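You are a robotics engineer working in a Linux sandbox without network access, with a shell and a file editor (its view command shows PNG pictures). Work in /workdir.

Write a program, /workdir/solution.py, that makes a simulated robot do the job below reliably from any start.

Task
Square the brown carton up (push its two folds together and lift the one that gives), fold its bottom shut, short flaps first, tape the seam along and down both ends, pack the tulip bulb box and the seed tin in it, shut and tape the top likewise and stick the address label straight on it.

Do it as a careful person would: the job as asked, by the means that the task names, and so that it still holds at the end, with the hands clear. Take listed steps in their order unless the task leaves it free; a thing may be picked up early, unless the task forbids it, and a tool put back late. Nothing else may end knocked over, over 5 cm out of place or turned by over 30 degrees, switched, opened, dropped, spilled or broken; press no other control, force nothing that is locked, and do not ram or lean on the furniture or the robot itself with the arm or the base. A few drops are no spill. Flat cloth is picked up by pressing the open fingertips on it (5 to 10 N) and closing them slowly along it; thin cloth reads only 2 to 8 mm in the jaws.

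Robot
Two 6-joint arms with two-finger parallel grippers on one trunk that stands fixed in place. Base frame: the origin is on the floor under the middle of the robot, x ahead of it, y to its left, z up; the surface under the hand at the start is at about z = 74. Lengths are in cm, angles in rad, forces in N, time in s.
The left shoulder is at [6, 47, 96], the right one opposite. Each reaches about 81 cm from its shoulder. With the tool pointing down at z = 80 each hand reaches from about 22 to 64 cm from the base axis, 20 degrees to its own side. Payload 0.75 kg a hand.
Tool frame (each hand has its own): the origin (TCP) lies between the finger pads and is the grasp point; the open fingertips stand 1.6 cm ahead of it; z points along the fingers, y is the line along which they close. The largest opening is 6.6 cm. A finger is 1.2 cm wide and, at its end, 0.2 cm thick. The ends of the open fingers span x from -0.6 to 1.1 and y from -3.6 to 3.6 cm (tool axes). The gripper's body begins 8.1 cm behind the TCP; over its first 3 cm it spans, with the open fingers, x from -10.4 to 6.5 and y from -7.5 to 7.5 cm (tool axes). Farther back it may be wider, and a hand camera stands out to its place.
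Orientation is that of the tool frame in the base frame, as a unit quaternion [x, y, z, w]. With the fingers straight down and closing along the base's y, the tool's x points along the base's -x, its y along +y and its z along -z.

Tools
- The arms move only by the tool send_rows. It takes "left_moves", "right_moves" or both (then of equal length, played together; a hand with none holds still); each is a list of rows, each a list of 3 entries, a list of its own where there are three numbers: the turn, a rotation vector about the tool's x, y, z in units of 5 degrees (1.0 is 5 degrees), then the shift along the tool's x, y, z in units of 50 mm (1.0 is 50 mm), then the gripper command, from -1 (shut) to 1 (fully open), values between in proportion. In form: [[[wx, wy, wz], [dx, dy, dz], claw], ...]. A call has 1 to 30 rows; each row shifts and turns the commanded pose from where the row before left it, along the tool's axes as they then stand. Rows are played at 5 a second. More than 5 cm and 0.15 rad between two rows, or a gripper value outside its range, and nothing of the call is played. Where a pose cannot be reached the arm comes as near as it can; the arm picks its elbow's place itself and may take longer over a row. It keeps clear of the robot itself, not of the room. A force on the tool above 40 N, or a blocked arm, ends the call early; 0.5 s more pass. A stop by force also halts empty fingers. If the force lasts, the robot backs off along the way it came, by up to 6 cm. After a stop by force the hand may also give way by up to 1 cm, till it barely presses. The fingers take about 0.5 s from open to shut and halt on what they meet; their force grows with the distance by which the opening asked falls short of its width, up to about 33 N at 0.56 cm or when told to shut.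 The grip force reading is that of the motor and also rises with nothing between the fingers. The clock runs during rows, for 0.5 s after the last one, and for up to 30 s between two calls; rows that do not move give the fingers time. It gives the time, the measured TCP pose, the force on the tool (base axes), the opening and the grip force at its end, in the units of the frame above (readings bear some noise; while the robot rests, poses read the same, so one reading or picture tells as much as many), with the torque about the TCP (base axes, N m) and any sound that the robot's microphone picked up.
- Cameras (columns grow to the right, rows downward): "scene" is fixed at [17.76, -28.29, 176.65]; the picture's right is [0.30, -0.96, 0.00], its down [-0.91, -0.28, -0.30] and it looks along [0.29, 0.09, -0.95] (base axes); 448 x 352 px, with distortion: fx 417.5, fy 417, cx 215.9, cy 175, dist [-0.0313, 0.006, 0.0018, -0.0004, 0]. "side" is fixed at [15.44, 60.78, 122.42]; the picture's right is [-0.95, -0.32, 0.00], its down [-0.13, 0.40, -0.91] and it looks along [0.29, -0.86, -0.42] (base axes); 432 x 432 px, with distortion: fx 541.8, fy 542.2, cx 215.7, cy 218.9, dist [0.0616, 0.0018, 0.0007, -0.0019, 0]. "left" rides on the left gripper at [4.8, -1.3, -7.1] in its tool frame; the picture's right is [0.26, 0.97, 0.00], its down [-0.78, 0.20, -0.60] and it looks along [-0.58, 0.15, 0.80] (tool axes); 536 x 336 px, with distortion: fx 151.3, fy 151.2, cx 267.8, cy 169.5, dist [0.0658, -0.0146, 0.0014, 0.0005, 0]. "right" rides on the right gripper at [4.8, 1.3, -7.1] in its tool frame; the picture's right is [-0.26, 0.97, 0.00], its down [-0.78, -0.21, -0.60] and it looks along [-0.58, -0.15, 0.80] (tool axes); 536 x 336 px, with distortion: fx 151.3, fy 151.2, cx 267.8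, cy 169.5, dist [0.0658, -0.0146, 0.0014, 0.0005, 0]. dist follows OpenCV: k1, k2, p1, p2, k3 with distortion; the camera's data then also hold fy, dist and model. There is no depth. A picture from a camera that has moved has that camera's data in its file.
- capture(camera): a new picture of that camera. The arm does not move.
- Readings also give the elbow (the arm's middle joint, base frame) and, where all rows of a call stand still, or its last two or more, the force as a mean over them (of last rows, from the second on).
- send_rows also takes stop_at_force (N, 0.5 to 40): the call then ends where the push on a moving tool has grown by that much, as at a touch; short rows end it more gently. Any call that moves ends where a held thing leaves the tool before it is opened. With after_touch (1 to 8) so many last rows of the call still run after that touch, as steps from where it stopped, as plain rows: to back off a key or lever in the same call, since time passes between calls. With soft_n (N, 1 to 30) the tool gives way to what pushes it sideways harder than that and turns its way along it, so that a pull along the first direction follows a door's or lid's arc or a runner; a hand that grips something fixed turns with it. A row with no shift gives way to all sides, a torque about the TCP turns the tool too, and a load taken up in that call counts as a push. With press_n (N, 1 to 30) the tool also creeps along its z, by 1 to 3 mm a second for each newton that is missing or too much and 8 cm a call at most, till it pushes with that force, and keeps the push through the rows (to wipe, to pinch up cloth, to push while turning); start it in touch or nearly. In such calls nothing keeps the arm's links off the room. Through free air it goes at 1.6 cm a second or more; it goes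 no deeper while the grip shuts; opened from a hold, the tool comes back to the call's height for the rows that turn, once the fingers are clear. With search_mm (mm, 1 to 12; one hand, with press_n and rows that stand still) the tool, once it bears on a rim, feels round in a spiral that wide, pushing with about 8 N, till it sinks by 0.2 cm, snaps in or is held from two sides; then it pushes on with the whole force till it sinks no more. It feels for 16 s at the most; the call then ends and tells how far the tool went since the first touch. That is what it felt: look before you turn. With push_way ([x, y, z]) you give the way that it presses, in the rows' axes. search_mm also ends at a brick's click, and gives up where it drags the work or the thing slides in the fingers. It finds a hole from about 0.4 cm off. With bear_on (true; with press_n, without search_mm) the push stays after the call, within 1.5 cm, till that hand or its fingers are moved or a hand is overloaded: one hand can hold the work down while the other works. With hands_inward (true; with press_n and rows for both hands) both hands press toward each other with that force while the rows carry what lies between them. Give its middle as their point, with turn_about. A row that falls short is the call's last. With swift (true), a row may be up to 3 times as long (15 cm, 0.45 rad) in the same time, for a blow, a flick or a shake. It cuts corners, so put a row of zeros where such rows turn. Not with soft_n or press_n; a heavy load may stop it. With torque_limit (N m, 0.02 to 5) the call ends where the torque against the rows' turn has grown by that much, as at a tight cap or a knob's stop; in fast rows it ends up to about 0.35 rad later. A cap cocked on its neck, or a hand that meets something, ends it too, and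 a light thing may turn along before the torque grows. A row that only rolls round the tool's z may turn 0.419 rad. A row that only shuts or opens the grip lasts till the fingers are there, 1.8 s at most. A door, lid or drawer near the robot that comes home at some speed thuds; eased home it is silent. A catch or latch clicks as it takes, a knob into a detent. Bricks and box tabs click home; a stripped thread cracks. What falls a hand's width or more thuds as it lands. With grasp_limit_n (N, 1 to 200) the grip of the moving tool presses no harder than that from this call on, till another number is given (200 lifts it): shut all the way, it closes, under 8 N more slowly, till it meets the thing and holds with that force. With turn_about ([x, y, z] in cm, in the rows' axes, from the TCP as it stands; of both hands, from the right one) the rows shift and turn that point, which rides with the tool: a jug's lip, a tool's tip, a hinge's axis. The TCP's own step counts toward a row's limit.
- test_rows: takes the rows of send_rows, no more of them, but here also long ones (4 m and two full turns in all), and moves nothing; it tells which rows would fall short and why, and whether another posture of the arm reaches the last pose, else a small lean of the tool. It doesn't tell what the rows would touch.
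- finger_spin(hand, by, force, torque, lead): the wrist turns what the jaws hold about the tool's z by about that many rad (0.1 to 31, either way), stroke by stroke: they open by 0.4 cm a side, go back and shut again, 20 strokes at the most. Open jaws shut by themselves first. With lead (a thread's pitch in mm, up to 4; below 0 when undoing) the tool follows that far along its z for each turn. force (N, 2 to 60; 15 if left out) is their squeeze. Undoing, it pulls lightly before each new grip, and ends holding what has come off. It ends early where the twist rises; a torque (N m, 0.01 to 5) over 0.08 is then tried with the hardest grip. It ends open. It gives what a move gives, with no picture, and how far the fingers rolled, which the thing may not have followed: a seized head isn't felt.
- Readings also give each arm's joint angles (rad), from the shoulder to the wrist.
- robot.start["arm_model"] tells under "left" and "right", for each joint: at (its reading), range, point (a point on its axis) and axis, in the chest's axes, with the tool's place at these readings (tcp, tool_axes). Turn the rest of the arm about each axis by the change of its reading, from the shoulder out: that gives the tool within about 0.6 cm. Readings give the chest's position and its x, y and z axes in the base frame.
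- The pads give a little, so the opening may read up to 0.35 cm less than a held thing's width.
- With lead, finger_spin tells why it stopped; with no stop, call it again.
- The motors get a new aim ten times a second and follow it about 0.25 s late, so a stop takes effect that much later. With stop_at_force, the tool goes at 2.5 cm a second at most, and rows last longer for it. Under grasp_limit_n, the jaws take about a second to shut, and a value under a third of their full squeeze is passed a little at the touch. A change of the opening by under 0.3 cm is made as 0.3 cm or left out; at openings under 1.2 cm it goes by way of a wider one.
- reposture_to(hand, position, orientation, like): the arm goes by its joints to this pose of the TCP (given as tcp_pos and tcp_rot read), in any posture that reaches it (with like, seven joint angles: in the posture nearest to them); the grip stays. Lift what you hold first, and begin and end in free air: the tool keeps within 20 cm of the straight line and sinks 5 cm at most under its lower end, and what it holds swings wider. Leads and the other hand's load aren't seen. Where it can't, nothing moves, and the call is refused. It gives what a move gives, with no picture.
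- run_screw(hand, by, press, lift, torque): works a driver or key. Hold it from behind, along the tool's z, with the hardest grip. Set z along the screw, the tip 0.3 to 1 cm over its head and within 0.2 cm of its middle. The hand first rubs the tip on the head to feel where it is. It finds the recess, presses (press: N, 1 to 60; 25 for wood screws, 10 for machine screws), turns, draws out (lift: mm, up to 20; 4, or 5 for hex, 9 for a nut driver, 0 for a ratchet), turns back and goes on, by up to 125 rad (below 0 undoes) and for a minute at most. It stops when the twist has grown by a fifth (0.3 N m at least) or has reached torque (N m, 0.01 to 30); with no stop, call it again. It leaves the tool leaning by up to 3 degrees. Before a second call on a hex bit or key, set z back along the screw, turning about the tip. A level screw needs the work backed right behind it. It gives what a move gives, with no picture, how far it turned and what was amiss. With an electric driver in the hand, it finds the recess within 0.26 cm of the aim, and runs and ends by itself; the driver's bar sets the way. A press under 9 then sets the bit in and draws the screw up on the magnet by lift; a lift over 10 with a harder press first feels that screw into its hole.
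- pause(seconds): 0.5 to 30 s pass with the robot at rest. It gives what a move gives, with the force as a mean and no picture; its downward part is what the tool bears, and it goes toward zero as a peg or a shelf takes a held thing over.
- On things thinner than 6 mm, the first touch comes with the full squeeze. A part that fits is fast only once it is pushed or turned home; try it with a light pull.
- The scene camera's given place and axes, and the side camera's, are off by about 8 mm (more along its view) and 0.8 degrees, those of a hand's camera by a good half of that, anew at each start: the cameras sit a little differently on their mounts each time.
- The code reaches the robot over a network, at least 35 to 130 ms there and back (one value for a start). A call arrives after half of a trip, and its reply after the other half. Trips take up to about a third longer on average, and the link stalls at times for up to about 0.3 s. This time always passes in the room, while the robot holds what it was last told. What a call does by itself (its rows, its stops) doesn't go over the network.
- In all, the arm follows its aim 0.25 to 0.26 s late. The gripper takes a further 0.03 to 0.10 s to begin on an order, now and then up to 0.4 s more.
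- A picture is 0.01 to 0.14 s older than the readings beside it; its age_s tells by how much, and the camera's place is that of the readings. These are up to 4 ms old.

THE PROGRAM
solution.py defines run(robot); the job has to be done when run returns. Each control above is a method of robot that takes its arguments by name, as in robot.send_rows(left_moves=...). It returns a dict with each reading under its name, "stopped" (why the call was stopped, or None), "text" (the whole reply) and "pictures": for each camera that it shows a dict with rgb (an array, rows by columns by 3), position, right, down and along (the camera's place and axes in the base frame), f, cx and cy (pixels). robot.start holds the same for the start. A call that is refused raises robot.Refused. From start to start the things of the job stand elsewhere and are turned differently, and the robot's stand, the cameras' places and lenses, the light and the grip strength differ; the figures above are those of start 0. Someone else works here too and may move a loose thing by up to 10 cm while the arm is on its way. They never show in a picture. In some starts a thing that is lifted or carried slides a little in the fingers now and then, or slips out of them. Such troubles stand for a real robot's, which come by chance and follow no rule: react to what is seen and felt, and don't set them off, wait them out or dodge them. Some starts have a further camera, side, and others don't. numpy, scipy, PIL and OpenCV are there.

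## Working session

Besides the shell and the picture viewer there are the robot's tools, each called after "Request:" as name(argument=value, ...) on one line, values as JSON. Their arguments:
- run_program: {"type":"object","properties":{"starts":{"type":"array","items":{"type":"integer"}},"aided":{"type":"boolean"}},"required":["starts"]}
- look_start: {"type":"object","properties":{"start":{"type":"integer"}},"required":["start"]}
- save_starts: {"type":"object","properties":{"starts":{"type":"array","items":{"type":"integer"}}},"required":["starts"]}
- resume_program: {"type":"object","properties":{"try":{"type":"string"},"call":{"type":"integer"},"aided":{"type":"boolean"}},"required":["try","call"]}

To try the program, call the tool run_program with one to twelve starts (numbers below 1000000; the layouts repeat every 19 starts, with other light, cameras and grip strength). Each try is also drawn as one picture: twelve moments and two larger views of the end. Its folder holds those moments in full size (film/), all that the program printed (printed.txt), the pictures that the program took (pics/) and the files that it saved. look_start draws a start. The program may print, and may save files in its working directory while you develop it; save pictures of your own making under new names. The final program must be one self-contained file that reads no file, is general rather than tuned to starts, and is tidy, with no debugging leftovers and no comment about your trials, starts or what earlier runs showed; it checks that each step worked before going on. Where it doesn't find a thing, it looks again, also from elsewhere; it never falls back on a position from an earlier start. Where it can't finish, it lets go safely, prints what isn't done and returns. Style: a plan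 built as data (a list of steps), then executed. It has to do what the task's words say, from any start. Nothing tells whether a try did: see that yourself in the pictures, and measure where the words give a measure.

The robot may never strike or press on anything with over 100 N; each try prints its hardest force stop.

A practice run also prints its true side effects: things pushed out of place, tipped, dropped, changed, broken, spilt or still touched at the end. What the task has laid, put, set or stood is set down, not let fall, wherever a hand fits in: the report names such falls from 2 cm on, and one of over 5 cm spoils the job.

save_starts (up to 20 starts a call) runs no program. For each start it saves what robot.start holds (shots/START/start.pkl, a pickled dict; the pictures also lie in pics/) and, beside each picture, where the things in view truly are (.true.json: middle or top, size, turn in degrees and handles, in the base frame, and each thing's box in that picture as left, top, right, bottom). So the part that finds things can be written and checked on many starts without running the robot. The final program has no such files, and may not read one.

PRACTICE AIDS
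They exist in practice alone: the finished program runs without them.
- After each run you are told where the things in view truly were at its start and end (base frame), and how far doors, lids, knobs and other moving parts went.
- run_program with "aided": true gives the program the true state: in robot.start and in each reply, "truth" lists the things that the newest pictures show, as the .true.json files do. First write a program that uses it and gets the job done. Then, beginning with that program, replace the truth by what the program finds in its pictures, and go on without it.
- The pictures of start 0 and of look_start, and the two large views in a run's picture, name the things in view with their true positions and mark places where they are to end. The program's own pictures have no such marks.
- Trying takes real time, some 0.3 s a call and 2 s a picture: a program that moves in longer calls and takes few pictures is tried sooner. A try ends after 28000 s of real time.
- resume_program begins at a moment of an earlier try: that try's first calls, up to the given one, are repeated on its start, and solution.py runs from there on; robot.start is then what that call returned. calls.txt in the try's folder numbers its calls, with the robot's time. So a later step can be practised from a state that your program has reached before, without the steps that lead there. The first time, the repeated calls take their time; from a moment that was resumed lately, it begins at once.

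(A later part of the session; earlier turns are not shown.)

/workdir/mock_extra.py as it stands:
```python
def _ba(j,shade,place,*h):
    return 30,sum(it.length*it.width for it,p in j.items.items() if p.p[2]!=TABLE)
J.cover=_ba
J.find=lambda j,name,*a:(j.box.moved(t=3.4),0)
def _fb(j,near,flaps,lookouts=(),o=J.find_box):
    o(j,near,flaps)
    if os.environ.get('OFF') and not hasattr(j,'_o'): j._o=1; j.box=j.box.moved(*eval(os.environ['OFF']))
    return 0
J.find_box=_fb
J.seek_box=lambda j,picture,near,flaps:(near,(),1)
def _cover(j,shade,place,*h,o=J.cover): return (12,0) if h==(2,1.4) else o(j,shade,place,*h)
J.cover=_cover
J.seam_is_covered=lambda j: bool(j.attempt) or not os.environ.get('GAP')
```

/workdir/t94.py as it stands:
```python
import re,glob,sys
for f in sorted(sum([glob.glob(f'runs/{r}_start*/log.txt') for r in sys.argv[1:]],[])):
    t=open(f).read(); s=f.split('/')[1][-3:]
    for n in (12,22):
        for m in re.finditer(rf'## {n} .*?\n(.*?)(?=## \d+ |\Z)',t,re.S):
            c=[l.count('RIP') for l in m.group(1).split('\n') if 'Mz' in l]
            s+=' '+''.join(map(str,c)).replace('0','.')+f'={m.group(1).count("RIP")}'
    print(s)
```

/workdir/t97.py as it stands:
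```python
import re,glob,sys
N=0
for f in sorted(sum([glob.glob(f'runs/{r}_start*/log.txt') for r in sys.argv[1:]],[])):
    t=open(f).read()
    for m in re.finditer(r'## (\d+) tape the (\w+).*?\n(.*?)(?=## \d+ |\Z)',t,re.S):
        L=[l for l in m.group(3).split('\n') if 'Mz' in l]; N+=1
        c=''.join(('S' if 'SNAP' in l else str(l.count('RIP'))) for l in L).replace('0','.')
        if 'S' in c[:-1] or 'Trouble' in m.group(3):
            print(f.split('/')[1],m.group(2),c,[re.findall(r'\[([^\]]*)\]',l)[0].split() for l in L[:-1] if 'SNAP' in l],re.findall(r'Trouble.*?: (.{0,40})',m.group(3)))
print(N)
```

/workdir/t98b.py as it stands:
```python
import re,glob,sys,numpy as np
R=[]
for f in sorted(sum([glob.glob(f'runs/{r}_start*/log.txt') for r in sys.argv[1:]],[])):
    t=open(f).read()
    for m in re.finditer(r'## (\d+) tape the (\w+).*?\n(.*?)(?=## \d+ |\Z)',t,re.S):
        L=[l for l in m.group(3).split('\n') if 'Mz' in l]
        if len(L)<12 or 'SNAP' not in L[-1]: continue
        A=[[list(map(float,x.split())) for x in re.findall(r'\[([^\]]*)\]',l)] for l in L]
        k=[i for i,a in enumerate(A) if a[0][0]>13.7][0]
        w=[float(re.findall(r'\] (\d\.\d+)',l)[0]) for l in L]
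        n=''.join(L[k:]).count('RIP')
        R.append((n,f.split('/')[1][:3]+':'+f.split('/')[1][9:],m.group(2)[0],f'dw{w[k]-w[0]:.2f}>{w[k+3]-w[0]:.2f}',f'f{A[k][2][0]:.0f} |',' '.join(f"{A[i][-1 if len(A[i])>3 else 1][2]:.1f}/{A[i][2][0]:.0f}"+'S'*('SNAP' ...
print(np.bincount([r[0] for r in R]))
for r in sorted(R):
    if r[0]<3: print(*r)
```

Request:
run_program(starts=[327,100,279,336,108,222,319,241], aided=true)

```text
start 327: the program ran to its end; ended at 1011 s after 654 calls; force stops 0; side effects: none; picture: runs/158_start327/film.png
truly, at the start (base frame, cm): brown carton middle [36.9, -9.4, 74.2], turned -96.0 degrees; tulip bulb box middle [34.3, 11.4, 77.5], turned -30.0 degrees; brown carton inside top [32.4, -8.9, 81.8], turned -96.0 degrees; seed tin middle [30.4, 23.0, 77.7], turned 141.0 degrees; address label middle [55.1, 17.2, 81.5], turned -88.0 degrees; brown carton back wall middle [35.3, -24.3, 75.1], turned to 178.0 degrees (shut 90.0, open 0.0); brown carton back top flap middle [44.1, -25.2, 75.1], turned to 0.0 degrees (shut 90.0, open 0.0); brown carton left wall middle [37.2, -6.4, 74.8], turned to 2.0 degrees (shut 90.0, open 0.0); brown carton front top flap middle [45.7, -10.3, 74.2], turned to 0.0 degrees (shut 90.0, open 0.0); brown carton left top flap middle [45.6, -7.3, 74.8], turned to 0.0 degrees (shut 90.0, open 0.0); brown carton back bottom flap middle [26.5, -23.3, 75.1], turned to 0.0 degrees (shut 90.0, open 0.0); brown carton front bottom flap middle [28.0, -8.4, 74.2], turned to 0.0 degrees (shut 90.0, open 0.0); brown carton left bottom flap middle [28.8, -5.5, 74.8], turned to 0.0 degrees (shut 90.0, open 0.0); red tape gun middle [47.1, -46.5, 76.9], turned 25.0 degrees; label feeder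 middle [57.7, 17.3, 77.7], turned -88.0 degrees; leaflet middle [78.5, -23.9, 87.3], turned -94.0 degrees
truly, at the end (base frame, cm): tulip bulb box middle [39.8, -10.1, 77.8], turned 26.0 degrees; brown carton inside top [39.7, -9.9, 74.8], turned -61.0 degrees; seed tin middle [38.4, -4.4, 78.5], turned -104.0 degrees; address label middle [55.1, 17.2, 81.5], turned -88.0 degrees
truly, parts that move: brown carton back wall turns from 90 (shut) to 0 (open) degrees: 178 at the start, 45 to 178 on the way, 91.3 at the end; brown carton back top flap turns from 90 (shut) to 0 (open) degrees: 0 at the start, -0.9 to 90.3 on the way, 90.3 at the end; brown carton left wall turns from 90 (shut) to 0 (open) degrees: 2 at the start, 2 to 135 on the way, 88.7 at the end; brown carton front top flap turns from 90 (shut) to 0 (open) degrees: 0 at the start, -0.7 to 90.4 on the way, 90.3 at the end; brown carton left top flap turns from 90 (shut) to 0 (open) degrees: 0 at the start, -1.4 to 96.9 on the way, 90 at the end; brown carton back bottom flap turns from 90 (shut) to 0 (open) degrees: 0 at the start, -10.6 to 90.6 on the way, 90 at the end; brown carton front bottom flap turns from 90 (shut) to 0 (open) degrees: 0 at the start, 0 to 90.3 on the way, 90 at the end; brown carton left bottom flap turns from 90 (shut) to 0 (open) degrees: 0 at the start, 0 to 96.5 on the way, 89.7 at the end
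Trouble with 'push the folds together and lift one': the fold did not give

start 100: the program ran to its end; ended at 1051 s after 673 calls; force stops 0; side effects: none; picture: runs/158_start100/film.png
truly, at the start (base frame, cm): brown carton middle [38.9, -20.7, 74.2], turned -83.0 degrees; tulip bulb box middle [37.7, 1.1, 77.5], turned -22.0 degrees; brown carton inside top [34.4, -21.3, 81.8], turned -83.0 degrees; seed tin middle [34.9, 12.7, 77.7], turned 31.0 degrees; address label middle [59.1, 3.6, 81.5], turned -65.0 degrees; brown carton left wall middle [38.5, -17.8, 74.8], turned to 2.0 degrees (shut 90.0, open 0.0); brown carton left bottom flap middle [30.1, -18.7, 74.8], turned to 0.0 degrees (shut 90.0, open 0.0); brown carton front bottom flap middle [30.1, -21.8, 74.2], turned to 0.0 degrees (shut 90.0, open 0.0); brown carton left top flap middle [47.0, -16.8, 74.8], turned to 0.0 degrees (shut 90.0, open 0.0); brown carton back wall middle [40.6, -35.6, 75.1], turned to 178.0 degrees (shut 90.0, open 0.0); brown carton front top flap middle [47.7, -19.7, 74.2], turned to 0.0 degrees (shut 90.0, open 0.0); brown carton back bottom flap middle [31.8, -36.7, 75.1], turned to 0.0 degrees (shut 90.0, open 0.0); label feeder middle [61.5, 4.7, 77.7], turned -65.0 degrees; brown carton right wall middle [41.0, -38.6, 74.4], turned to 2.0 degrees (shut 90.0, open 0.0); brown carton back top flap middle [49.5, -34.6, 75.1], turned to 0.0 degrees (shut 90.0, open 0.0); brown carton right bottom flap middle [32.5, -39.6, 74.4], turned to -0.0 degrees (shut 90.0, open 0.0)
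truly, at the end (base frame, cm): brown carton middle [44.4, -7.3, 79.2], turned -68.0 degrees; tulip bulb box middle [37.4, -10.3, 78.0], turned 19.0 degrees; brown carton inside top [37.3, -10.3, 74.8], turned -68.0 degrees; seed tin middle [36.6, -4.6, 78.5], turned 147.0 degrees; address label middle [59.1, 3.6, 81.5], turned -65.0 degrees; red tape gun middle [42.0, -56.0, 76.9], turned 11.0 degrees
truly, parts that move: brown carton left wall turns from 90 (shut) to 0 (open) degrees: 2 at the start, 2 to 135 on the way, 89.1 at the end; brown carton left bottom flap turns from 90 (shut) to 0 (open) degrees: 0 at the start, 0 to 94.9 on the way, 89.7 at the end; brown carton front bottom flap turns from 90 (shut) to 0 (open) degrees: 0 at the start, 0 to 90.3 on the way, 90 at the end; brown carton left top flap turns from 90 (shut) to 0 (open) degrees: 0 at the start, -1.9 to 96.8 on the way, 90 at the end; brown carton back wall turns from 90 (shut) to 0 (open) degrees: 178 at the start, 45 to 178 on the way, 90.9 at the end; brown carton front top flap turns from 90 (shut) to 0 (open) degrees: 0 at the start, 0 to 90.3 on the way, 90.3 at the end; brown carton back bottom flap turns from 90 (shut) to 0 (open) degrees: 0 at the start, -6.5 to 90.3 on the way, 90 at the end; brown carton right wall turns from 90 (shut) to 0 (open) degrees: 2 at the start, 2 to 135 on the way, 89.1 at the end
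Trouble with 'pack the seed tin': the seed tin has been moved

start 279: the program ran to its end; ended at 1064 s after 697 calls; force stops 0; side effects: none; picture: runs/158_start279/film.png
truly, at the start (base frame, cm): brown carton middle [30.0, -22.0, 74.2], turned -90.0 degrees; tulip bulb box middle [24.3, -0.1, 77.5], turned -107.0 degrees; brown carton inside top [25.5, -22.0, 81.8], turned -90.0 degrees; seed tin middle [35.9, 10.0, 77.7], turned -171.0 degrees; address label middle [44.0, 1.5, 81.5], turned -90.0 degrees; brown carton back top flap middle [38.9, -37.0, 75.1], turned to 0.0 degrees (shut 90.0, open 0.0); label feeder middle [46.6, 1.5, 77.7], turned -90.0 degrees; brown carton back wall middle [30.0, -37.0, 75.1], turned to 178.0 degrees (shut 90.0, open 0.0); brown carton front top flap middle [38.9, -22.0, 74.2], turned to 0.0 degrees (shut 90.0, open 0.0); brown carton right top flap middle [38.5, -40.0, 74.4], turned to -0.0 degrees (shut 90.0, open 0.0); brown carton left top flap middle [38.5, -19.0, 74.8], turned to 0.0 degrees (shut 90.0, open 0.0); brown carton right wall middle [30.0, -40.0, 74.4], turned to 2.0 degrees (shut 90.0, open 0.0); brown carton left wall middle [30.0, -19.0, 74.8], turned to 2.0 degrees (shut 90.0, open 0.0); brown carton back bottom flap middle [21.1, -37.0, 75.1], turned to 0.0 degrees (shut 90.0, open 0.0); brown carton right bottom flap middle [21.5, -40.0, 74.4], turned to -0.0 degrees (shut 90.0, open 0.0); brown carton front bottom flap middle [21.1, -22.0, 74.2], turned to 0.0 degrees (shut 90.0, open 0.0)
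truly, at the end (base frame, cm): brown carton middle [37.8, -11.6, 79.2], turned -79.0 degrees; tulip bulb box middle [30.7, -12.9, 77.9], turned 11.0 degrees; brown carton inside top [30.2, -13.0, 74.8], turned -79.0 degrees; seed tin middle [30.7, -6.9, 78.5], turned -75.0 degrees; address label middle [44.0, 1.5, 81.5], turned -90.0 degrees; red tape gun middle [33.6, -60.1, 76.9], turned 10.0 degrees
truly, parts that move: brown carton back top flap turns from 90 (shut) to 0 (open) degrees: 0 at the start, -2.8 to 90.3 on the way, 90.2 at the end; brown carton back wall turns from 90 (shut) to 0 (open) degrees: 178 at the start, 45 to 178 on the way, 91.8 at the end; brown carton front top flap turns from 90 (shut) to 0 (open) degrees: 0 at the start, 0 to 90.5 on the way, 90.3 at the end; brown carton right top flap turns from 90 (shut) to 0 (open) degrees: -0 at the start, -0 to 133.3 on the way, 90 at the end; brown carton left top flap turns from 90 (shut) to 0 (open) degrees: 0 at the start, -1.8 to 97.3 on the way, 90 at the end; brown carton right wall turns from 90 (shut) to 0 (open) degrees: 2 at the start, 2 to 135 on the way, 88.2 at the end; brown carton left wall turns from 90 (shut) to 0 (open) degrees: 2 at the start, 2 to 135 on the way, 88.2 at the end; brown carton back bottom flap turns from 90 (shut) to 0 (open) degrees: 0 at the start, -11.3 to 90.5 on the way, 90 at the end
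Trouble with 'slide the flat carton to where there is room': the flat carton did not come along

start 336: the program ran to its end; ended at 1192 s after 741 calls; force stops 0; side effects: none; picture: runs/158_start336/film.png
truly, at the start (base frame, cm): brown carton middle [30.0, -22.0, 74.2], turned -90.0 degrees; tulip bulb box middle [24.3, -0.1, 77.5], turned -107.0 degrees; brown carton inside top [25.5, -22.0, 81.8], turned -90.0 degrees; seed tin middle [35.9, 10.0, 77.7], turned -171.0 degrees; address label middle [44.0, 1.5, 81.5], turned -90.0 degrees; brown carton back top flap middle [38.9, -37.0, 75.1], turned to 0.0 degrees (shut 90.0, open 0.0); leaflet middle [65.9, -33.5, 87.3], turned -90.0 degrees; brown carton right top flap middle [38.5, -40.0, 74.4], turned to -0.0 degrees (shut 90.0, open 0.0); brown carton back wall middle [30.0, -37.0, 75.1], turned to 178.0 degrees (shut 90.0, open 0.0); label feeder middle [46.6, 1.5, 77.7], turned -90.0 degrees; brown carton front top flap middle [38.9, -22.0, 74.2], turned to 0.0 degrees (shut 90.0, open 0.0); brown carton right wall middle [30.0, -40.0, 74.4], turned to 2.0 degrees (shut 90.0, open 0.0); brown carton left top flap middle [38.5, -19.0, 74.8], turned to 0.0 degrees (shut 90.0, open 0.0); brown carton left wall middle [30.0, -19.0, 74.8], turned to 2.0 degrees (shut 90.0, open 0.0); brown carton left bottom flap middle [21.5, -19.0, 74.8], turned to 0.0 degrees (shut 90.0, open 0.0); brown carton back bottom flap middle [21.1, -37.0, 75.1], turned to 0.0 degrees (shut 90.0, open 0.0)
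truly, at the end (base frame, cm): brown carton middle [36.4, -12.5, 79.2], turned -82.0 degrees; tulip bulb box middle [29.3, -13.5, 78.0], turned 3.0 degrees; brown carton inside top [28.8, -13.5, 74.8], turned -82.0 degrees; seed tin middle [29.7, -7.5, 78.5], turned -78.0 degrees; address label middle [44.0, 1.5, 81.5], turned -90.0 degrees; red tape gun middle [33.4, -60.0, 76.9], turned 11.0 degrees
truly, parts that move: brown carton back top flap turns from 90 (shut) to 0 (open) degrees: 0 at the start, -2.1 to 90.3 on the way, 90.2 at the end; brown carton right top flap turns from 90 (shut) to 0 (open) degrees: -0 at the start, -0 to 132.2 on the way, 90 at the end; brown carton back wall turns from 90 (shut) to 0 (open) degrees: 178 at the start, 45 to 178 on the way, 91.8 at the end; brown carton front top flap turns from 90 (shut) to 0 (open) degrees: 0 at the start, -0.3 to 90.3 on the way, 90.3 at the end; brown carton right wall turns from 90 (shut) to 0 (open) degrees: 2 at the start, 2 to 135 on the way, 88.2 at the end; brown carton left top flap turns from 90 (shut) to 0 (open) degrees: 0 at the start, -1.9 to 96.3 on the way, 90 at the end; brown carton left wall turns from 90 (shut) to 0 (open) degrees: 2 at the start, 2 to 135 on the way, 88.2 at the end; brown carton left bottom flap turns from 90 (shut) to 0 (open) degrees: 0 at the start, 0 to 97.8 on the way, 89.7 at the end
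Trouble with 'slide the flat carton to where there is room': the flat carton did not come along
Trouble with 'put the tape gun back': stopped in row 5 (right hand): the held thing left the tool; the commanded pose is now the measured one

start 108: the program ran to its end; ended at 1242 s after 800 calls; force stops 0; side effects: none; picture: runs/158_start108/film.png
truly, at the start (base frame, cm): brown carton middle [30.0, -22.0, 74.2], turned -90.0 degrees; tulip bulb box middle [24.3, -0.1, 77.5], turned -107.0 degrees; brown carton inside top [25.5, -22.0, 81.8], turned -90.0 degrees; seed tin middle [35.9, 10.0, 77.7], turned -171.0 degrees; address label middle [44.0, 1.5, 81.5], turned -90.0 degrees; label feeder middle [46.6, 1.5, 77.7], turned -90.0 degrees; brown carton back top flap middle [38.9, -37.0, 75.1], turned to 0.0 degrees (shut 90.0, open 0.0); brown carton back wall middle [30.0, -37.0, 75.1], turned to 178.0 degrees (shut 90.0, open 0.0); brown carton right wall middle [30.0, -40.0, 74.4], turned to 2.0 degrees (shut 90.0, open 0.0); brown carton front top flap middle [38.9, -22.0, 74.2], turned to 0.0 degrees (shut 90.0, open 0.0); brown carton left top flap middle [38.5, -19.0, 74.8], turned to 0.0 degrees (shut 90.0, open 0.0); leaflet middle [65.9, -33.5, 87.3], turned -90.0 degrees; brown carton left wall middle [30.0, -19.0, 74.8], turned to 2.0 degrees (shut 90.0, open 0.0); brown carton back bottom flap middle [21.1, -37.0, 75.1], turned to 0.0 degrees (shut 90.0, open 0.0); brown carton right bottom flap middle [21.5, -40.0, 74.4], turned to -0.0 degrees (shut 90.0, open 0.0); brown carton left bottom flap middle [21.5, -19.0, 74.8], turned to 0.0 degrees (shut 90.0, open 0.0)
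truly, at the end (base frame, cm): brown carton middle [38.6, -11.6, 79.2], turned -77.0 degrees; tulip bulb box middle [31.1, -13.1, 77.8], turned 10.0 degrees; brown carton inside top [31.1, -13.2, 74.8], turned -77.0 degrees; seed tin middle [31.2, -6.9, 78.5], turned -78.0 degrees; address label middle [44.0, 1.5, 81.5], turned -90.0 degrees; red tape gun middle [33.4, -60.1, 76.9], turned 12.0 degrees
truly, parts that move: brown carton back top flap turns from 90 (shut) to 0 (open) degrees: 0 at the start, -4.4 to 90.3 on the way, 90.2 at the end; brown carton back wall turns from 90 (shut) to 0 (open) degrees: 178 at the start, 45 to 178 on the way, 90.3 at the end; brown carton right wall turns from 90 (shut) to 0 (open) degrees: 2 at the start, 2 to 135 on the way, 89.7 at the end; brown carton front top flap turns from 90 (shut) to 0 (open) degrees: 0 at the start, 0 to 90.4 on the way, 90.3 at the end; brown carton left top flap turns from 90 (shut) to 0 (open) degrees: 0 at the start, -2.1 to 94.4 on the way, 90 at the end; brown carton left wall turns from 90 (shut) to 0 (open) degrees: 2 at the start, 2 to 135 on the way, 89.7 at the end; brown carton back bottom flap turns from 90 (shut) to 0 (open) degrees: 0 at the start, -11 to 90.3 on the way, 90 at the end; brown carton right bottom flap turns from 90 (shut) to 0 (open) degrees: -0 at the start, -0 to 131.7 on the way, 89.7 at the end
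Trouble with 'slide the flat carton to where there is room': the flat carton did not come along
Trouble with 'tape the bottom': the tape did not stick down the right end

start 222: the program ran to its end; ended at 1159 s after 721 calls; force stops 1, the hardest at 40 N; side effects: none; picture: runs/158_start222/film.png
truly, at the start (base frame, cm): brown carton middle [30.0, -22.0, 74.2], turned -90.0 degrees; tulip bulb box middle [24.3, -0.1, 77.5], turned -107.0 degrees; brown carton inside top [25.5, -22.0, 81.8], turned -90.0 degrees; seed tin middle [35.9, 10.0, 77.7], turned -171.0 degrees; address label middle [44.0, 1.5, 81.5], turned -90.0 degrees; label feeder middle [46.6, 1.5, 77.7], turned -90.0 degrees; brown carton back top flap middle [38.9, -37.0, 75.1], turned to 0.0 degrees (shut 90.0, open 0.0); brown carton right top flap middle [38.5, -40.0, 74.4], turned to -0.0 degrees (shut 90.0, open 0.0); brown carton back wall middle [30.0, -37.0, 75.1], turned to 178.0 degrees (shut 90.0, open 0.0); brown carton right wall middle [30.0, -40.0, 74.4], turned to 2.0 degrees (shut 90.0, open 0.0); brown carton left top flap middle [38.5, -19.0, 74.8], turned to 0.0 degrees (shut 90.0, open 0.0); brown carton left wall middle [30.0, -19.0, 74.8], turned to 2.0 degrees (shut 90.0, open 0.0); leaflet middle [65.9, -33.5, 87.3], turned -90.0 degrees; brown carton front top flap middle [38.9, -22.0, 74.2], turned to 0.0 degrees (shut 90.0, open 0.0); brown carton left bottom flap middle [21.5, -19.0, 74.8], turned to 0.0 degrees (shut 90.0, open 0.0); brown carton back bottom flap middle [21.1, -37.0, 75.1], turned to 0.0 degrees (shut 90.0, open 0.0)
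truly, at the end (base frame, cm): brown carton middle [38.4, -11.8, 79.2], turned -79.0 degrees; tulip bulb box middle [31.1, -13.3, 78.0], turned 7.0 degrees; brown carton inside top [30.9, -13.3, 74.8], turned -79.0 degrees; seed tin middle [30.7, -7.3, 78.5], turned -76.0 degrees; address label middle [44.0, 1.5, 81.5], turned -90.0 degrees; red tape gun middle [33.1, -60.3, 76.9], turned 13.0 degrees
truly, parts that move: brown carton back top flap turns from 90 (shut) to 0 (open) degrees: 0 at the start, -2.2 to 90.3 on the way, 90.2 at the end; brown carton right top flap turns from 90 (shut) to 0 (open) degrees: -0 at the start, -0 to 132.2 on the way, 90 at the end; brown carton back wall turns from 90 (shut) to 0 (open) degrees: 178 at the start, 45 to 178 on the way, 91.2 at the end; brown carton right wall turns from 90 (shut) to 0 (open) degrees: 2 at the start, 2 to 135 on the way, 88.8 at the end; brown carton left top flap turns from 90 (shut) to 0 (open) degrees: 0 at the start, -2.4 to 97.2 on the way, 90 at the end; brown carton left wall turns from 90 (shut) to 0 (open) degrees: 2 at the start, 2 to 135 on the way, 88.8 at the end; brown carton front top flap turns from 90 (shut) to 0 (open) degrees: 0 at the start, 0 to 90.5 on the way, 90.3 at the end; brown carton left bottom flap turns from 90 (shut) to 0 (open) degrees: 0 at the start, 0 to 94.3 on the way, 89.7 at the end
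Trouble with 'stand the tulip bulb box out of the way': the tulip bulb box has been moved
Trouble with 'slide the flat carton to where there is room': stopped in row 5 (right hand): the force on the tool passed its limit at 40 N (the readings are from after the stop); the commanded pose is now the measured one
Trouble with 'slide the flat carton to where there is room': the flat carton did not come along

start 319: the program ran to its end; ended at 1456 s after 972 calls; force stops 0; side effects: none; picture: runs/158_start319/film.png
truly, at the start (base frame, cm): brown carton middle [41.8, -11.2, 74.2], turned -109.0 degrees; tulip bulb box middle [43.5, 11.7, 77.5], turned 92.0 degrees; brown carton inside top [37.6, -9.8, 81.8], turned -109.0 degrees; seed tin middle [30.1, 19.5, 77.7], turned -98.0 degrees; address label middle [59.4, 8.2, 81.5], turned -101.0 degrees; brown carton back wall middle [37.0, -25.4, 75.1], turned to 178.0 degrees (shut 90.0, open 0.0); brown carton back bottom flap middle [28.6, -22.5, 75.1], turned to 0.0 degrees (shut 90.0, open 0.0); brown carton left wall middle [42.8, -8.4, 74.8], turned to 2.0 degrees (shut 90.0, open 0.0); brown carton front bottom flap middle [33.4, -8.4, 74.2], turned to 0.0 degrees (shut 90.0, open 0.0); brown carton back top flap middle [45.4, -28.3, 75.1], turned to 0.0 degrees (shut 90.0, open 0.0); brown carton left bottom flap middle [34.8, -5.6, 74.8], turned to 0.0 degrees (shut 90.0, open 0.0); brown carton right bottom flap middle [27.9, -25.5, 74.4], turned to -0.0 degrees (shut 90.0, open 0.0); brown carton front top flap middle [50.2, -14.1, 74.2], turned to 0.0 degrees (shut 90.0, open 0.0); brown carton left top flap middle [50.8, -11.1, 74.8], turned to 0.0 degrees (shut 90.0,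 open 0.0); red tape gun middle [44.6, -48.9, 76.9], turned -6.0 degrees; label feeder middle [61.9, 7.7, 77.7], turned -101.0 degrees
truly, at the end (base frame, cm): brown carton middle [46.7, -6.5, 79.2], turned -63.0 degrees; tulip bulb box middle [40.0, -9.9, 77.9], turned -155.0 degrees; brown carton inside top [39.8, -10.0, 74.8], turned -63.0 degrees; seed tin middle [38.5, -4.4, 78.5], turned 18.0 degrees; address label middle [59.4, 8.2, 81.5], turned -101.0 degrees; red tape gun middle [44.0, -50.1, 76.9], turned 0.0 degrees
truly, parts that move: brown carton back wall turns from 90 (shut) to 0 (open) degrees: 178 at the start, 45 to 178 on the way, 91.4 at the end; brown carton back bottom flap turns from 90 (shut) to 0 (open) degrees: 0 at the start, -6.2 to 90.4 on the way, 90 at the end; brown carton left wall turns from 90 (shut) to 0 (open) degrees: 2 at the start, 2 to 135 on the way, 88.6 at the end; brown carton front bottom flap turns from 90 (shut) to 0 (open) degrees: 0 at the start, 0 to 90.3 on the way, 90 at the end; brown carton back top flap turns from 90 (shut) to 0 (open) degrees: 0 at the start, -2.4 to 90.3 on the way, 90.3 at the end; brown carton left bottom flap turns from 90 (shut) to 0 (open) degrees: 0 at the start, 0 to 98.4 on the way, 89.7 at the end; brown carton right bottom flap turns from 90 (shut) to 0 (open) degrees: -0 at the start, -0 to 130.3 on the way, 89.7 at the end; brown carton front top flap turns from 90 (shut) to 0 (open) degrees: 0 at the start, -1 to 90.4 on the way, 90.3 at the end
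Trouble with 'tape the bottom': the tape did not stick down the right end
Trouble with 'tape the bottom': the tape did not stick down the right end
Trouble with 'take the tape gun': stopped in row 11 (right hand): the held thing left the tool; the commanded pose is now the measured one
Trouble with 'take the tape gun': the tape gun stands on edge
Trouble with 'take the tape gun again': stopped in row 5 (right hand): the held thing left the tool; the commanded pose is now the measured one

start 241: the program ran to its end; ended at 1214 s after 768 calls; force stops 0; side effects: none; picture: runs/158_start241/film.png
truly, at the start (base frame, cm): brown carton middle [30.0, -22.0, 74.2], turned -90.0 degrees; tulip bulb box middle [24.3, -0.1, 77.5], turned -107.0 degrees; brown carton inside top [25.5, -22.0, 81.8], turned -90.0 degrees; seed tin middle [35.9, 10.0, 77.7], turned -171.0 degrees; address label middle [44.0, 1.5, 81.5], turned -90.0 degrees; label feeder middle [46.6, 1.5, 77.7], turned -90.0 degrees; brown carton back top flap middle [38.9, -37.0, 75.1], turned to 0.0 degrees (shut 90.0, open 0.0); brown carton left top flap middle [38.5, -19.0, 74.8], turned to 0.0 degrees (shut 90.0, open 0.0); brown carton left wall middle [30.0, -19.0, 74.8], turned to 2.0 degrees (shut 90.0, open 0.0); brown carton back wall middle [30.0, -37.0, 75.1], turned to 178.0 degrees (shut 90.0, open 0.0); brown carton right top flap middle [38.5, -40.0, 74.4], turned to -0.0 degrees (shut 90.0, open 0.0); brown carton right wall middle [30.0, -40.0, 74.4], turned to 2.0 degrees (shut 90.0, open 0.0); brown carton front top flap middle [38.9, -22.0, 74.2], turned to 0.0 degrees (shut 90.0, open 0.0); brown carton left bottom flap middle [21.5, -19.0, 74.8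], turned to 0.0 degrees (shut 90.0, open 0.0); brown carton back bottom flap middle [21.1, -37.0, 75.1], turned to 0.0 degrees (shut 90.0, open 0.0); brown carton right bottom flap middle [21.5, -40.0, 74.4], turned to -0.0 degrees (shut 90.0, open 0.0)
truly, at the end (base frame, cm): brown carton middle [38.4, -12.4, 79.2], turned -80.0 degrees; tulip bulb box middle [30.6, -13.5, 78.0], turned 8.0 degrees; brown carton inside top [30.9, -13.7, 74.8], turned -80.0 degrees; seed tin middle [31.0, -7.4, 78.5], turned -75.0 degrees; address label middle [44.0, 1.5, 81.5], turned -90.0 degrees; red tape gun middle [33.3, -59.7, 76.9], turned 9.0 degrees
truly, parts that move: brown carton back top flap turns from 90 (shut) to 0 (open) degrees: 0 at the start, -1.9 to 90.3 on the way, 89.7 at the end; brown carton left top flap turns from 90 (shut) to 0 (open) degrees: 0 at the start, -3.3 to 95.4 on the way, 90 at the end; brown carton left wall turns from 90 (shut) to 0 (open) degrees: 2 at the start, 2 to 135 on the way, 89.3 at the end; brown carton back wall turns from 90 (shut) to 0 (open) degrees: 178 at the start, 45 to 178 on the way, 90.7 at the end; brown carton right top flap turns from 90 (shut) to 0 (open) degrees: -0 at the start, -0 to 129 on the way, 90 at the end; brown carton right wall turns from 90 (shut) to 0 (open) degrees: 2 at the start, 2 to 135 on the way, 89.3 at the end; brown carton front top flap turns from 90 (shut) to 0 (open) degrees: 0 at the start, -0.1 to 90.4 on the way, 90.3 at the end; brown carton left bottom flap turns from 90 (shut) to 0 (open) degrees: 0 at the start, 0 to 98.4 on the way, 89.7 at the end
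Trouble with 'slide the flat carton to where there is room': the flat carton did not come along
Trouble with 'square the carton up': the lying carton is not to be seen
Trouble with 'square the carton up': the lying carton is not to be seen
```

```bash
cd /workdir && grep -n "heard" mock2.py | cut -c1-250; python3 t94.py 158; python3 t97.py 158|cut -c1-200; python3 t98.py 158|cut -c1-200; python3 t98b.py 158|cut -c1-200; awk '/^## 12/,/^## 10/' runs/158_start319/log.txt | grep "Mz\|Trou\|held" | sed 's/  */ /g' | head -34 | cut -c1-140
```

```text
54:        s.n+=1; return dict(s.l,text='heard: rip, snap' if 'roll' in (where() or [''])[0] else '')
100 ..1.11.....1111111111...1.1.1..=16 ..1.11....1.111111111...1.1...=15
108 ..1..11......111111111...1.......=13 ..1.11...1111111111...11...=15 ..1.11...1.111111111...1.1...=15
222 ..1..1....1.111111111...11...=14 ..1.11...1..111111111...1.1.11=17
241 ..1.11...1...111111111...11..=15 ..11.1....1.111111111...1.1..1..=16
279 ..1.11....121111111...11...=15 ..11.1...1.111111111...1.1..=15
319 ..1..1.....1111111111...1......=13 ..1.111...111111111...1.......=14 ..1.11...1111111111...11...=15 ..11.1...1111111111...11...=15
327 ...111...1111111111...1.1.1...=16 ..1..1....1..111111111...1.1...=14
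336 ..1.11...1111111111...1..1...=15 ..1.11....1.111111111...1..1...=15
158_start108 bottom ..1..11......111111111...1......S [] ['the tape did not stick down the right en']
158_start279 top ..1S.1...1.111111111...1.1.S [['-9.9', '-0.1', '-4.5']] []
158_start319 bottom ..1..1.....1111111111...1.....S [] ['the tape did not stick down the right en']
158_start319 bottom ..1.111...111111111...1......S [] ['the tape did not stick down the right en']
19
[ 0  0  4 14  1]
2 158:222 b 35.3 1..1....1 [-65, -57, -54, -78] 0.12 -9.7
2 158:279 t 33.9 1S.1...1. [-51, -48, -42, -67] 0.13 -9.8
2 158:319 b 32. 1..1..... [-65, -55, -60, -80] 0.12 -9.3
2 158:327 t 32.2 1..1....1 [-64, -68, -52, -67] 0.13 -9.8
4 158:319 b 32. 1.111...1 [-82, -70, -71, -82] 0.12 -8.7
ok Mz last [-92.  -84.4 -79.5 -70.  -69. ] dw [0.11  0.11  0.125 0.167 0.25 ]
b [-9.7, -9.5, -9.5, -9.3, -9.2, -9.2, -9.0, -9.0, -8.9, -8.8, -8.7]
t [-9.8, -9.8, -9.4, -9.3, -9.2, -9.2, -9.2, -8.5]
[ 0  3 12  3  1]
1 158:108 b dw0.00>0.11 f-3 | -2.3/7R -3.9/2 -4.5/2 -5.1/3 -5.7/5 -3.7/1 -3.1/-0 -3.0/2S 0.6
1 158:319 b dw0.00>0.09 f-2 | -3.1/10R -3.6/4 -4.5/3 -5.3/5 -5.7/6 -3.9/5 -3.6/5 -3.5/6S 2.0
1 158:319 b dw0.00>0.12 f-6 | -3.8/13R -3.9/4 -5.1/5 -5.4/2 -4.2/7 -3.9/6 -3.7/5S 2.1
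2 158:100 t dw0.00>0.05 f-4 | -1.8/8R -1.8/5 -3.4/2R -4.1/3 -3.6/4 -3.5/2S 0.0
2 158:108 b dw0.00>0.08 f-3 | -3.1/6R -4.0/4R -4.1/2 -3.6/1 -3.3/2S 0.9
2 158:108 t dw0.00>0.08 f-2 | -2.8/5R -3.7/1 -4.5/3R -3.8/3 -3.3/1 -3.2/3S 0.5
2 158:222 b dw0.00>0.09 f-3 | -1.7/9R -2.6/4R -3.9/3 -3.4/2 -3.1/5S 1.1
2 158:241 b dw0.00>0.04 f-3 | -1.8/10R -2.2/7R -4.2/3 -3.7/3S 0.5
2 158:279 b dw0.00>0.10 f-3 | -2.8/6R -4.0/1R -4.0/2 -3.3/2 -3.2/3S 1.3
2 158:279 t dw0.00>0.10 f-2 | -2.0/7R -3.7/2 -4.3/4R -3.7/3 -3.3/2S 0.3
2 158:319 b dw0.00>0.12 f-5 | -3.7/8R -3.9/1R -4.1/4 -3.7/5 -3.6/5S 0.6
2 158:319 t dw0.00>0.12 f-4 | -3.5/9R -4.2/2R -4.3/3 -4.0/4 -3.7/4S 0.8
2 158:327 t dw0.00>0.02 f-5 | -1.6/12R -2.2/8 -3.1/8R -4.8/4 -4.0/6 -3.6/5S 0.6
2 158:336 b dw0.00>0.11 f-2 | -3.4/7R -3.9/5 -4.7/5 -5.3/4R -4.2/3 -3.8/2 -3.5/2S 1.4
2 158:336 t dw0.00>0.09 f-2 | -2.4/6R -3.6/3 -4.3/2 -5.1/4R -4.0/-0 -3.3/0 -3.1/2S -0.2
 [-14. 0. -5.] [-13.4 -0.3 -5.4] [-6. 7. -1.] 2.18 true [-12.7 0.1 -4.8] lean -0 Mz 10
 [-12.6 0.1 -5. ] [-12.8 -0. -5. ] [-6. 7. -1.] 2.18 true [-12.1 0.4 -4.5] lean -1 Mz 5
RIP [-9.9 0.1 -5. ] [-9.8 0.2 -5. ] [-10. 8. -2.] 2.3 true [-11.8 1.4 -4.8] lean -4 Mz -60
 [-9.9 0. -4.5] [-9.8 0.2 -4.2] [-7. 3. -5.] 2.3 true [-11.9 1.7 -3.9] lean -4 Mz -50
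 [-9.9 -0.1 -3.9] [-9.8 0.3 -3.5] [-6. 2. -7.] 2.3 true [-11.6 1.5 -3.2] lean -4 Mz -55
RIP [-8.9 -0.3 -1.2] [-9.8 -0.3 -1.1] [-7. 3. -6.] 2.3 true [-11.8 0.9 -0.8] lean -5 Mz -75
 [-11.3 -0.1 -0.3] [-10.5 0.3 0.3] [ 4. -6. -9.] 2.24 true [-11. 1.8 0.8] lean -3 Mz 3
 [-11.5 -0.2 2. ] [-11.9 -0.4 2.4] [ 3. -5. -9.] 2.18 true [-11.7 1.1 2.8] lean -4 Mz 8
 [-9. -0.1 2. ] [-9.3 -0.3 1.9] [-5. 8. 2.] 2.18 true [-9. 1.3 2.4] lean -4 Mz 6
 [-9.4 0.1 1.2] [-9.6 -0.4 1.1] [-2. 3. -0.] 2.18 true [-9.3 1.2 1.5] lean -4 Mz 6
 [-9.4 0.3 1.2] [-9.7 -0.4 1.1] [ 4. -5. -8.] 2.18 true [-9.4 1.3 1.5] lean -4 Mz 5
RIP [-9.4 0.5 1.2] [-9.9 -0.1 1. ] [ 2. -5. 4.] 2.18 true [-9.5 1.3 1.4] lean -4 Mz 11
RIP [-7.3 0.6 1.2] [-7.2 -0. 1. ] [-4. 4. 11.] 2.18 true [-6.7 1.2 1.4] lean -4 Mz -3
RIP [-5.2 0.6 1.2] [-5.3 0.2 1. ] [-3. 5. 10.] 2.18 true [-4.8 1.5 1.4] lean -5 Mz -2
RIP [-3.1 0.5 1.2] [-2.8 -0. 1. ] [-2. 5. 7.] 2.18 true [-2.2 1.3 1.4] lean -4 Mz 2
RIP [-0.9 0.5 1.2] [-0.7 0.2 1. ] [-3. 5. 7.] 2.18 true [-0.1 1.4 1.4] lean -4 Mz 1
RIP [1.2 0.4 1.2] [1.5 0.4 1. ] [-2. 6. 6.] 2.18 true [1.9 1.8 1.4] lean -5 Mz 4
RIP [3.3 0.3 1.2] [ 3.6 -0. 1. ] [-3. 6. 6.] 2.18 true [4.1 1.2 1.4] lean -4 Mz 0
RIP [5.5 0.3 1.2] [ 5.8 -0.1 1. ] [-1. 4. 5.] 2.18 true [6.3 1.2 1.4] lean -4 Mz 0
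RIP [7.6 0.3 1.2] [ 7.7 -0.1 1. ] [-1. 5. 7.] 2.18 true [8.2 1.2 1.4] lean -5 Mz 4
RIP [9.7 0.3 1.2] [10.2 0. 1. ] [-1. 1. 1.] 2.18 true [10.6 1.2 1.3] lean -4 Mz 5
 [10. 0.3 1.7] [9.7 0.2 1.8] [-0. 1. -5.] 2.18 true [10.3 1.5 2.2] lean -7 Mz 6
 [13.6 0.2 2.4] [13.6 0.2 2.2] [-5. -5. -4.] 2.18 true [14.2 1.4 1.6] lean -67 Mz 22
 [13.8 0.1 -0.7] [13.6 -0.1 -1. ] [-6. -5. -2.] 2.18 true [13.9 1.1 -1.8] lean -87 Mz 23
RIP [12.1 0.2 -0.7] [11.6 -0. -1.2] [13. 4. -8.] 2.3 true [12.5 2.3 -3.8] lean -83 Mz 32
 [12.1 0.2 -1.3] [11.5 -0. -1.4] [ 4. -2. -3.] 2.3 true [12.4 2.3 -3.9] lean -83 Mz 32
 [12.1 0.2 -1.9] [11.5 -0.2 -2.4] [ 5. -4. -0.] 2.3 true [12.4 2.1 -5.1] lean -83 Mz 35
 [12.1 0.3 -2.5] [11.5 -0. -2.9] [ 2. -5. -1.] 2.3 true [12.4 2.3 -5.4] lean -83 Mz 28
 [11.6 0.3 -3. ] [10.1 0.4 -2.7] [ 7. 6. -4.] 2.3 true [12.4 2.8 -4.2] lean -45 Mz 32
 [11.4 0.1 -3.2] [10.1 0.2 -2.8] [ 6. 7. -2.] 2.3 true [12.9 2.5 -3.9] lean -34 Mz 31
SNAP [11.4 0. -3.4] [10.3 -0. -3.1] [ 5. 6. -3.] 2.3 true [13. 2.2 -3.7] lean -26 Mz 40
Trouble with 'tape the bottom': the tape did not stick down the right end
 [-14. 0. -5.] [-13.9 -0.2 -5.5] [-7. 8. -1.] 2.18 true [-13.4 -0. -4.9] lean -1 Mz 3
 [-12.6 0.1 -5. ] [-12.4 0.2 -5. ] [-5. 8. -0.] 2.18 true [-11.9 0.3 -4.5] lean -1 Mz 8
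```

```bash
cd /workdir && sed -i "s/text='heard: rip, snap' if 'roll' in (where() or \[''\])\[0\] else ''/text=('heard: rip'+', snap'*(getattr(s,'lean',0)==-40)) if 'roll' in (where() or [''])[0] else ''/" mock2.py && sed -n 56,80p mock2.py | cut -c1-200; sed -i '/seam_is_covered/d' mock_extra.py; cat t93.py | head -30; grep -n "^== 1[123]\|Trouble\|see tape gun" runs/158_start319/log.txt | cut -c1-110 | head -20; ls runs/158_start319/pics/*png | sed 's/.*\///; s/.png//' | awk -F_ '$1>240 && $1<470' | tr '\n' ' '
```

```text
        w=[f.name for f in traceback.extract_stack()]; return 5.3 if 'carry' in w else 2.2 if h=='right' and ('take_gun' in w or 'tape_seam' in w or 'return_gun' in w) else 0
    def reposture_to(s,hand,position,orientation,like):
        s.p[hand]=Pose(np.array(position),Rotation.from_quat(orientation).as_matrix()); s.q[hand]=np.delete(like,2)*JOINT_SIGN[hand]; return s.send_rows()
    def capture(s,camera): return {'pictures':s.start['pictures'],'truth':s.truth}
    def pause(s,seconds): return dict(s.l)
if not os.environ.get('FF'): ns['STIFFNESS']=STIFFNESS*1e3; ns['SAG']=0*SAG; ns['FRICTION']=0*FRICTION
def ideal(m):
    T=m.T; J=ns['Job']
    def lying(j):
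        if j.flat is None:
            n='brown carton left wall' if 'brown carton left wall' in T else 'brown carton back wall'; t=T[n]; yaw=azimuth(vec(*t['axis']))+90
            j.flat=Place(vec(*t['centre'][:2],TABLE)-(7.68 if 'left' in n else 26)*heading(yaw),wrap(yaw)); j.angle=2
    def item(j,it): t=T[it.name]; return j.items.setdefault(it,Place((*t['centre'][:2],TABLE),t['yaw']))
    def label(j): l=T['address label']; j.label=Place(l['centre'],l['yaw']+90)
    G=json.load(open('guns.json'))
    def gun(j): g=G[str(A)]; j.gun=Place((*g[:2],GUN_LEVEL),g[2])
    J.find_lying_carton=lying; J.find_item=item; J.find_label=label; J.find_gun=gun; J.confirm_item=lambda j,it:0; J.find_gun_in_hand=lambda j:0
    def box(j,near,*a,**k): j.box=near; j.flaps=a[0]; return 0
    J.find_box=box; ns['PLAN'][0]=ns['PLAN'][0]._replace(action=lambda j:j.rig.park())
    if os.path.exists('mock_extra.py'): exec(open('mock_extra.py').read(),{**globals(),'J':J})
for A in sys.argv[1:]:
    m=M(A); ideal(m); o=io.StringIO(); t0=time.time()
    try:
        with contextlib.redirect_stdout(o): ns['run'](m)
        print(A,'calls',m.n,'rows',m.rows,f'{time.time()-t0:.0f}s',m.near,*[l for l in o.getvalue().split('\n') if l.startswith(('Trouble','GAVE'))or os.environ.get('P') and l.startswith(('   places',
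import glob,json,numpy as np
from PIL import Image
ims=[]
for d in sorted(glob.glob('runs/15[23]_start*')):
    fs=sorted(glob.glob(d+'/pics/*_scene.png'),key=lambda f:int(f.split('/')[-1].split('_')[0]))
    c=json.load(open(fs[0][:-3]+'json')); g=lambda k:np.array(c[k],float)
    def px(p):
        v=np.array(p)-g('position'); z=v@g('along'); f=c.get('f',c.get('fx')); return int(c['cx']+f*v@g('right')/z),int(c['cy']+f*v@g('down')/z)
    x,y=px((38,-15,90)); sc=[]
    for f in fs:
        a=np.log(np.asarray(Image.open(f).convert('RGB').crop((x-45,y-45,x+45,y+45))).astype(float)+12)
        rg=a[...,0]-a[...,1]; card=rg>0.05
        sc.append(((rg>np.median(rg[card])+0.13)&(a[...,0]>np.median(a[...,0][card])-0.1)).sum() if card.any() else 0)
    k=[i for i,s in enumerate(sc) if s>550 and i>8 and int(fs[i].split('/')[-1].split('_')[0])<0.72*int(fs[-1].split('/')[-1].split('_')[0])]
    f=fs[k[-1]] if k else fs[len(fs)*11//20]; print(d[-3:],f.split('/')[-1][:3],bool(k),end='; ')
    ims.append(Image.open(f).convert('RGB').crop((x-85,y-85,x+85,y+85)).resize((220,220),Image.BICUBIC))
W=Image.new('RGB',(1320,880))
for i,im in enumerate(ims): W.paste(im,(220*(i%6),220*(i//6)))
W.save('v/bottoms.png')
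6:   see tape gun (35.8,-49.9,-4) [-0.  0.] m=0.76 #57 err [ 0.7 -0.1] 2
75:== 11 call 305 t 502
78:   see tape gun (35.8,-49.8,-5) [-0.  0.] m=0.76 #305 err [ 0.7 -0. ] 1
80:== 12 call 315 t 522
113:Trouble with 'tape the bottom': the tape did not stick down the right end
119:   see tape gun (35.2,-51.7,1) [ 0. -0.] m=0.69 #426
152:Trouble with 'tape the bottom': the tape did not stick down the right end
158:   see tape gun (35.5,-51.5,-1) [0. 0.] m=0.73 #547
160:Trouble with 'take the tape gun': stopped in row 11 (right hand): the held thing left the tool; the comman
163:   see tape gun (18.5,-48.9,-23) [-0. -0.] m=0.00 #562
164:   see tape gun (18.2,-48.7,-9) [-95.1 -26.1] m=0.51 #566
165:   see tape gun (28.1,-44.9,-56) [ 0. -0.] m=0.00 #578
166:   see tape gun (27.2,-44.0,-52) [-89.  -21.4] m=0.85 #582
167:Trouble with 'take the tape gun': the tape gun stands on edge
170:   see tape gun (28.1,-44.9,-56) [0. 0.] m=0.00 #584
171:   see tape gun (27.2,-44.0,-52) [-88.8 -21.4] m=0.86 #588
172:   see tape gun (30.6,-41.2,-46) [-0. -0.] m=0.00 #597
173:   see tape gun (30.8,-41.6,-43) [175.1  -1.3] m=0.72 #601
204:== 13 call 684 t 1014
206:   see tape gun (35.3,-52.5,1) [-0.  0.] m=0.75 #693 err [0.6 0.2] -1
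250_scene 265_scene 306_scene 328_scene 338_scene 347_scene 348_left 351_right 356_right 358_right 360_right 362_right 364_right 366_right 368_right 370_right 372_right 374_right 376_right 378_right 387_right 389_right 391_right 393_right 395_right 397_right 399_right 401_right 403_right 405_right 407_right 409_right 411_right 413_right 415_right 418_right 420_right 422_right 452_scene 462_scene 
```

```bash
cd /workdir && python3 - <<'EOF'
from PIL import Image
import glob
d='runs/158_start319/pics/'
W=Image.new('RGB',(1072,672))
for i,n in enumerate((407,409,415,422)): W.paste(Image.open(d+f'{n}_right.png'),(536*(i%2),336*(i//2)))
W.save('v/a.png')
EOF
grep -n "Trouble\|^##" runs/158_start319/log.txt | sed -n 12,22p | cut -c1-80; sed -n 375,400p runs/158_start319/calls.txt | cut -c1-80
```

```text
76:## 11 take the tape gun
81:## 12 tape the bottom
113:Trouble with 'tape the bottom': the tape did not stick down the right end
114:## 10 fold the bottom's near long flap
117:## 11 take the tape gun
121:## 12 tape the bottom
152:Trouble with 'tape the bottom': the tape did not stick down the right end
153:## 10 fold the bottom's near long flap
156:## 11 take the tape gun
160:Trouble with 'take the tape gun': stopped in row 11 (right hand): the held t
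161:## 11 take the tape gun
375 576.9 s capture
376 577.7 s send_rows
377 577.8 s capture
378 578.6 s send_rows
379 578.6 s capture
380 579.5 s send_rows
381 579.5 s capture
382 583.0 s send_rows
383 583.0 s capture
384 584.4 s send_rows
385 584.5 s capture
386 585.5 s send_rows
387 585.5 s capture
388 588.9 s send_rows
389 589.7 s send_rows
390 592.7 s send_rows
391 593.7 s send_rows
392 599.5 s send_rows
393 601.0 s send_rows
394 602.6 s send_rows
395 604.1 s send_rows
396 605.7 s send_rows
397 606.9 s send_rows
398 610.9 s send_rows
399 612.3 s send_rows
400 613.2 s send_rows
```

View /workdir/v/a.png

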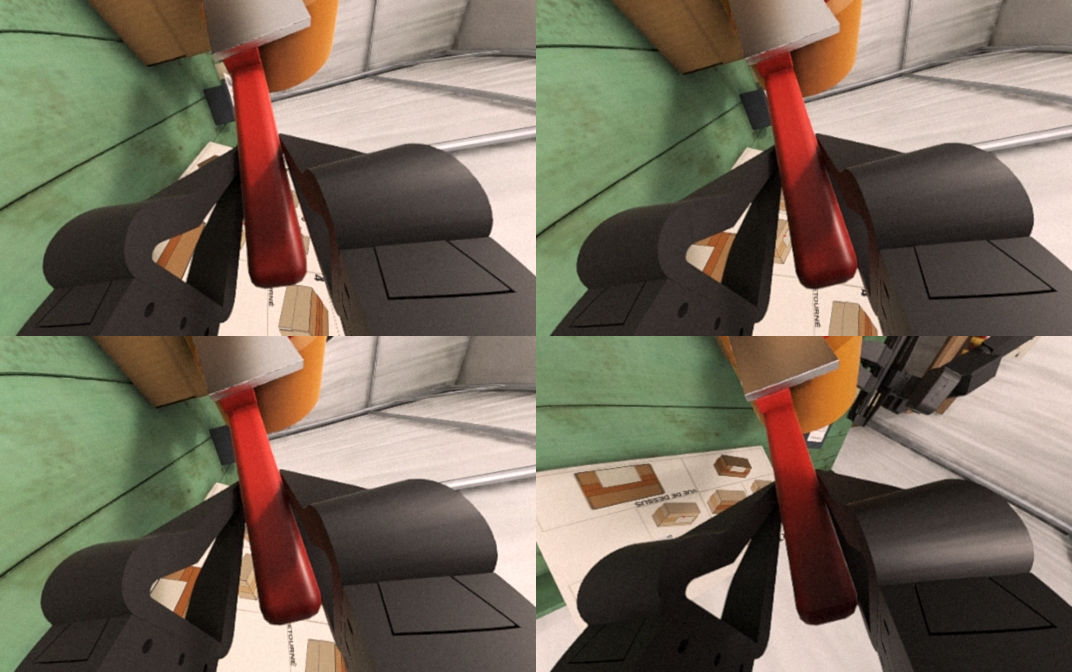

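```bash
cd /workdir && tail -16 runs/140_*/solution.py | cut -c1-220 | grep -v SAVED; grep -n "reposture\|capture" runs/158_start319/calls.txt | awk -F: '$1>386 && $1<430' | tr '\n' ' '; echo; grep "see standing\|^== 12\|Trou" runs/158_start319/log.txt | sed -n 4,14p | cut -c1-100; grep "see standing\|^== 12\|Trou" runs/158_start108/log.txt | sed -n 5,12p | cut -c1-100
```

```text
    undone = carry_out(Job(robot), PLAN)
    if undone:
        print("Not done:", "; ".join(step.what for step in undone))
    else:
        print("The carton is packed, taped and labelled.")


def run(robot):
    rig = Rig(robot)
    robot.capture(camera="side")
    box = Place((39.0, -10.1, ON_BOTTOM), -63)
    rig.fly(left=box.tool(-22, 0, 8, 0, 55), right=box.tool(22, 0, 8, 180, 55))
    rig.stay("left", "right", rows=3)
    for camera in ("left", "right"):
        robot.capture(camera=camera)
    rig.park()
387:387 585.5 s capture 416:416 630.9 s capture 426:426 645.0 s capture 
   see standing carton (37.4,-11.4,-60) [ 3.4  0.  -0.4 53.  53.   0.1  0.2] m=0.92 #235 |  wall [-0
   see standing carton (37.1,-11.7,-58) [ 1.4 90.  90.  90.  90.   0.1  0.2] m=0.90 #305 | backB=90 
   see standing carton (37.1,-11.7,-58) [ 1.4 90.  90.  90.  90.   0.1  0.2] m=0.90 #305 | backB=90 
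== 12 call 315 t 522
Trouble with 'tape the bottom': the tape did not stick down the right end
   see standing carton (37.2,-11.7,-58) [ 1.2 90.  90.  90.  90.   0.1  0.2] m=0.88 #426 | backB=90 
   see standing carton (37.2,-11.7,-58) [ 1.2 90.  90.  90.  90.   0.1  0.2] m=0.88 #426 | backB=90 
Trouble with 'tape the bottom': the tape did not stick down the right end
   see standing carton (37.1,-11.6,-58) [ 1.2 90.  90.  90.  90.   0.1  0.2] m=0.89 #547 | backB=90 
   see standing carton (37.1,-11.6,-58) [ 1.2 90.  90.  90.  90.   0.1  0.2] m=0.89 #547 | backB=90 
Trouble with 'take the tape gun': stopped in row 11 (right hand): the held thing left the tool; the 
   see standing carton (31.0,-14.9,-75) [ 0.3  0.4 -0.8 53.  53.   0.   0. ] m=0.94 #246 | rightB=49
   see standing carton (30.9,-14.8,-73) [ 0.4 90.  90.  90.  90.   0.   0. ] m=0.90 #316 | backB=90 
   see standing carton (30.9,-14.8,-73) [ 0.4 90.  90.  90.  90.   0.   0. ] m=0.90 #316 | backB=90 
== 12 call 328 t 556
Trouble with 'tape the bottom': the tape did not stick down the right end
   see standing carton (30.9,-14.8,-73) [ 0.5 90.  90.  90.  90.   0.   0. ] m=0.86 #441 | backB=90 
   see standing carton (30.9,-14.8,-73) [ 0.5 90.  90.  90.  90.   0.   0. ] m=0.86 #441 | backB=90 
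   see standing carton (30.9,-14.8,-73) [ 0.4 90.  90.  90.  90.   0.  -0.2] m=0.90 #525 | rightB=90
```

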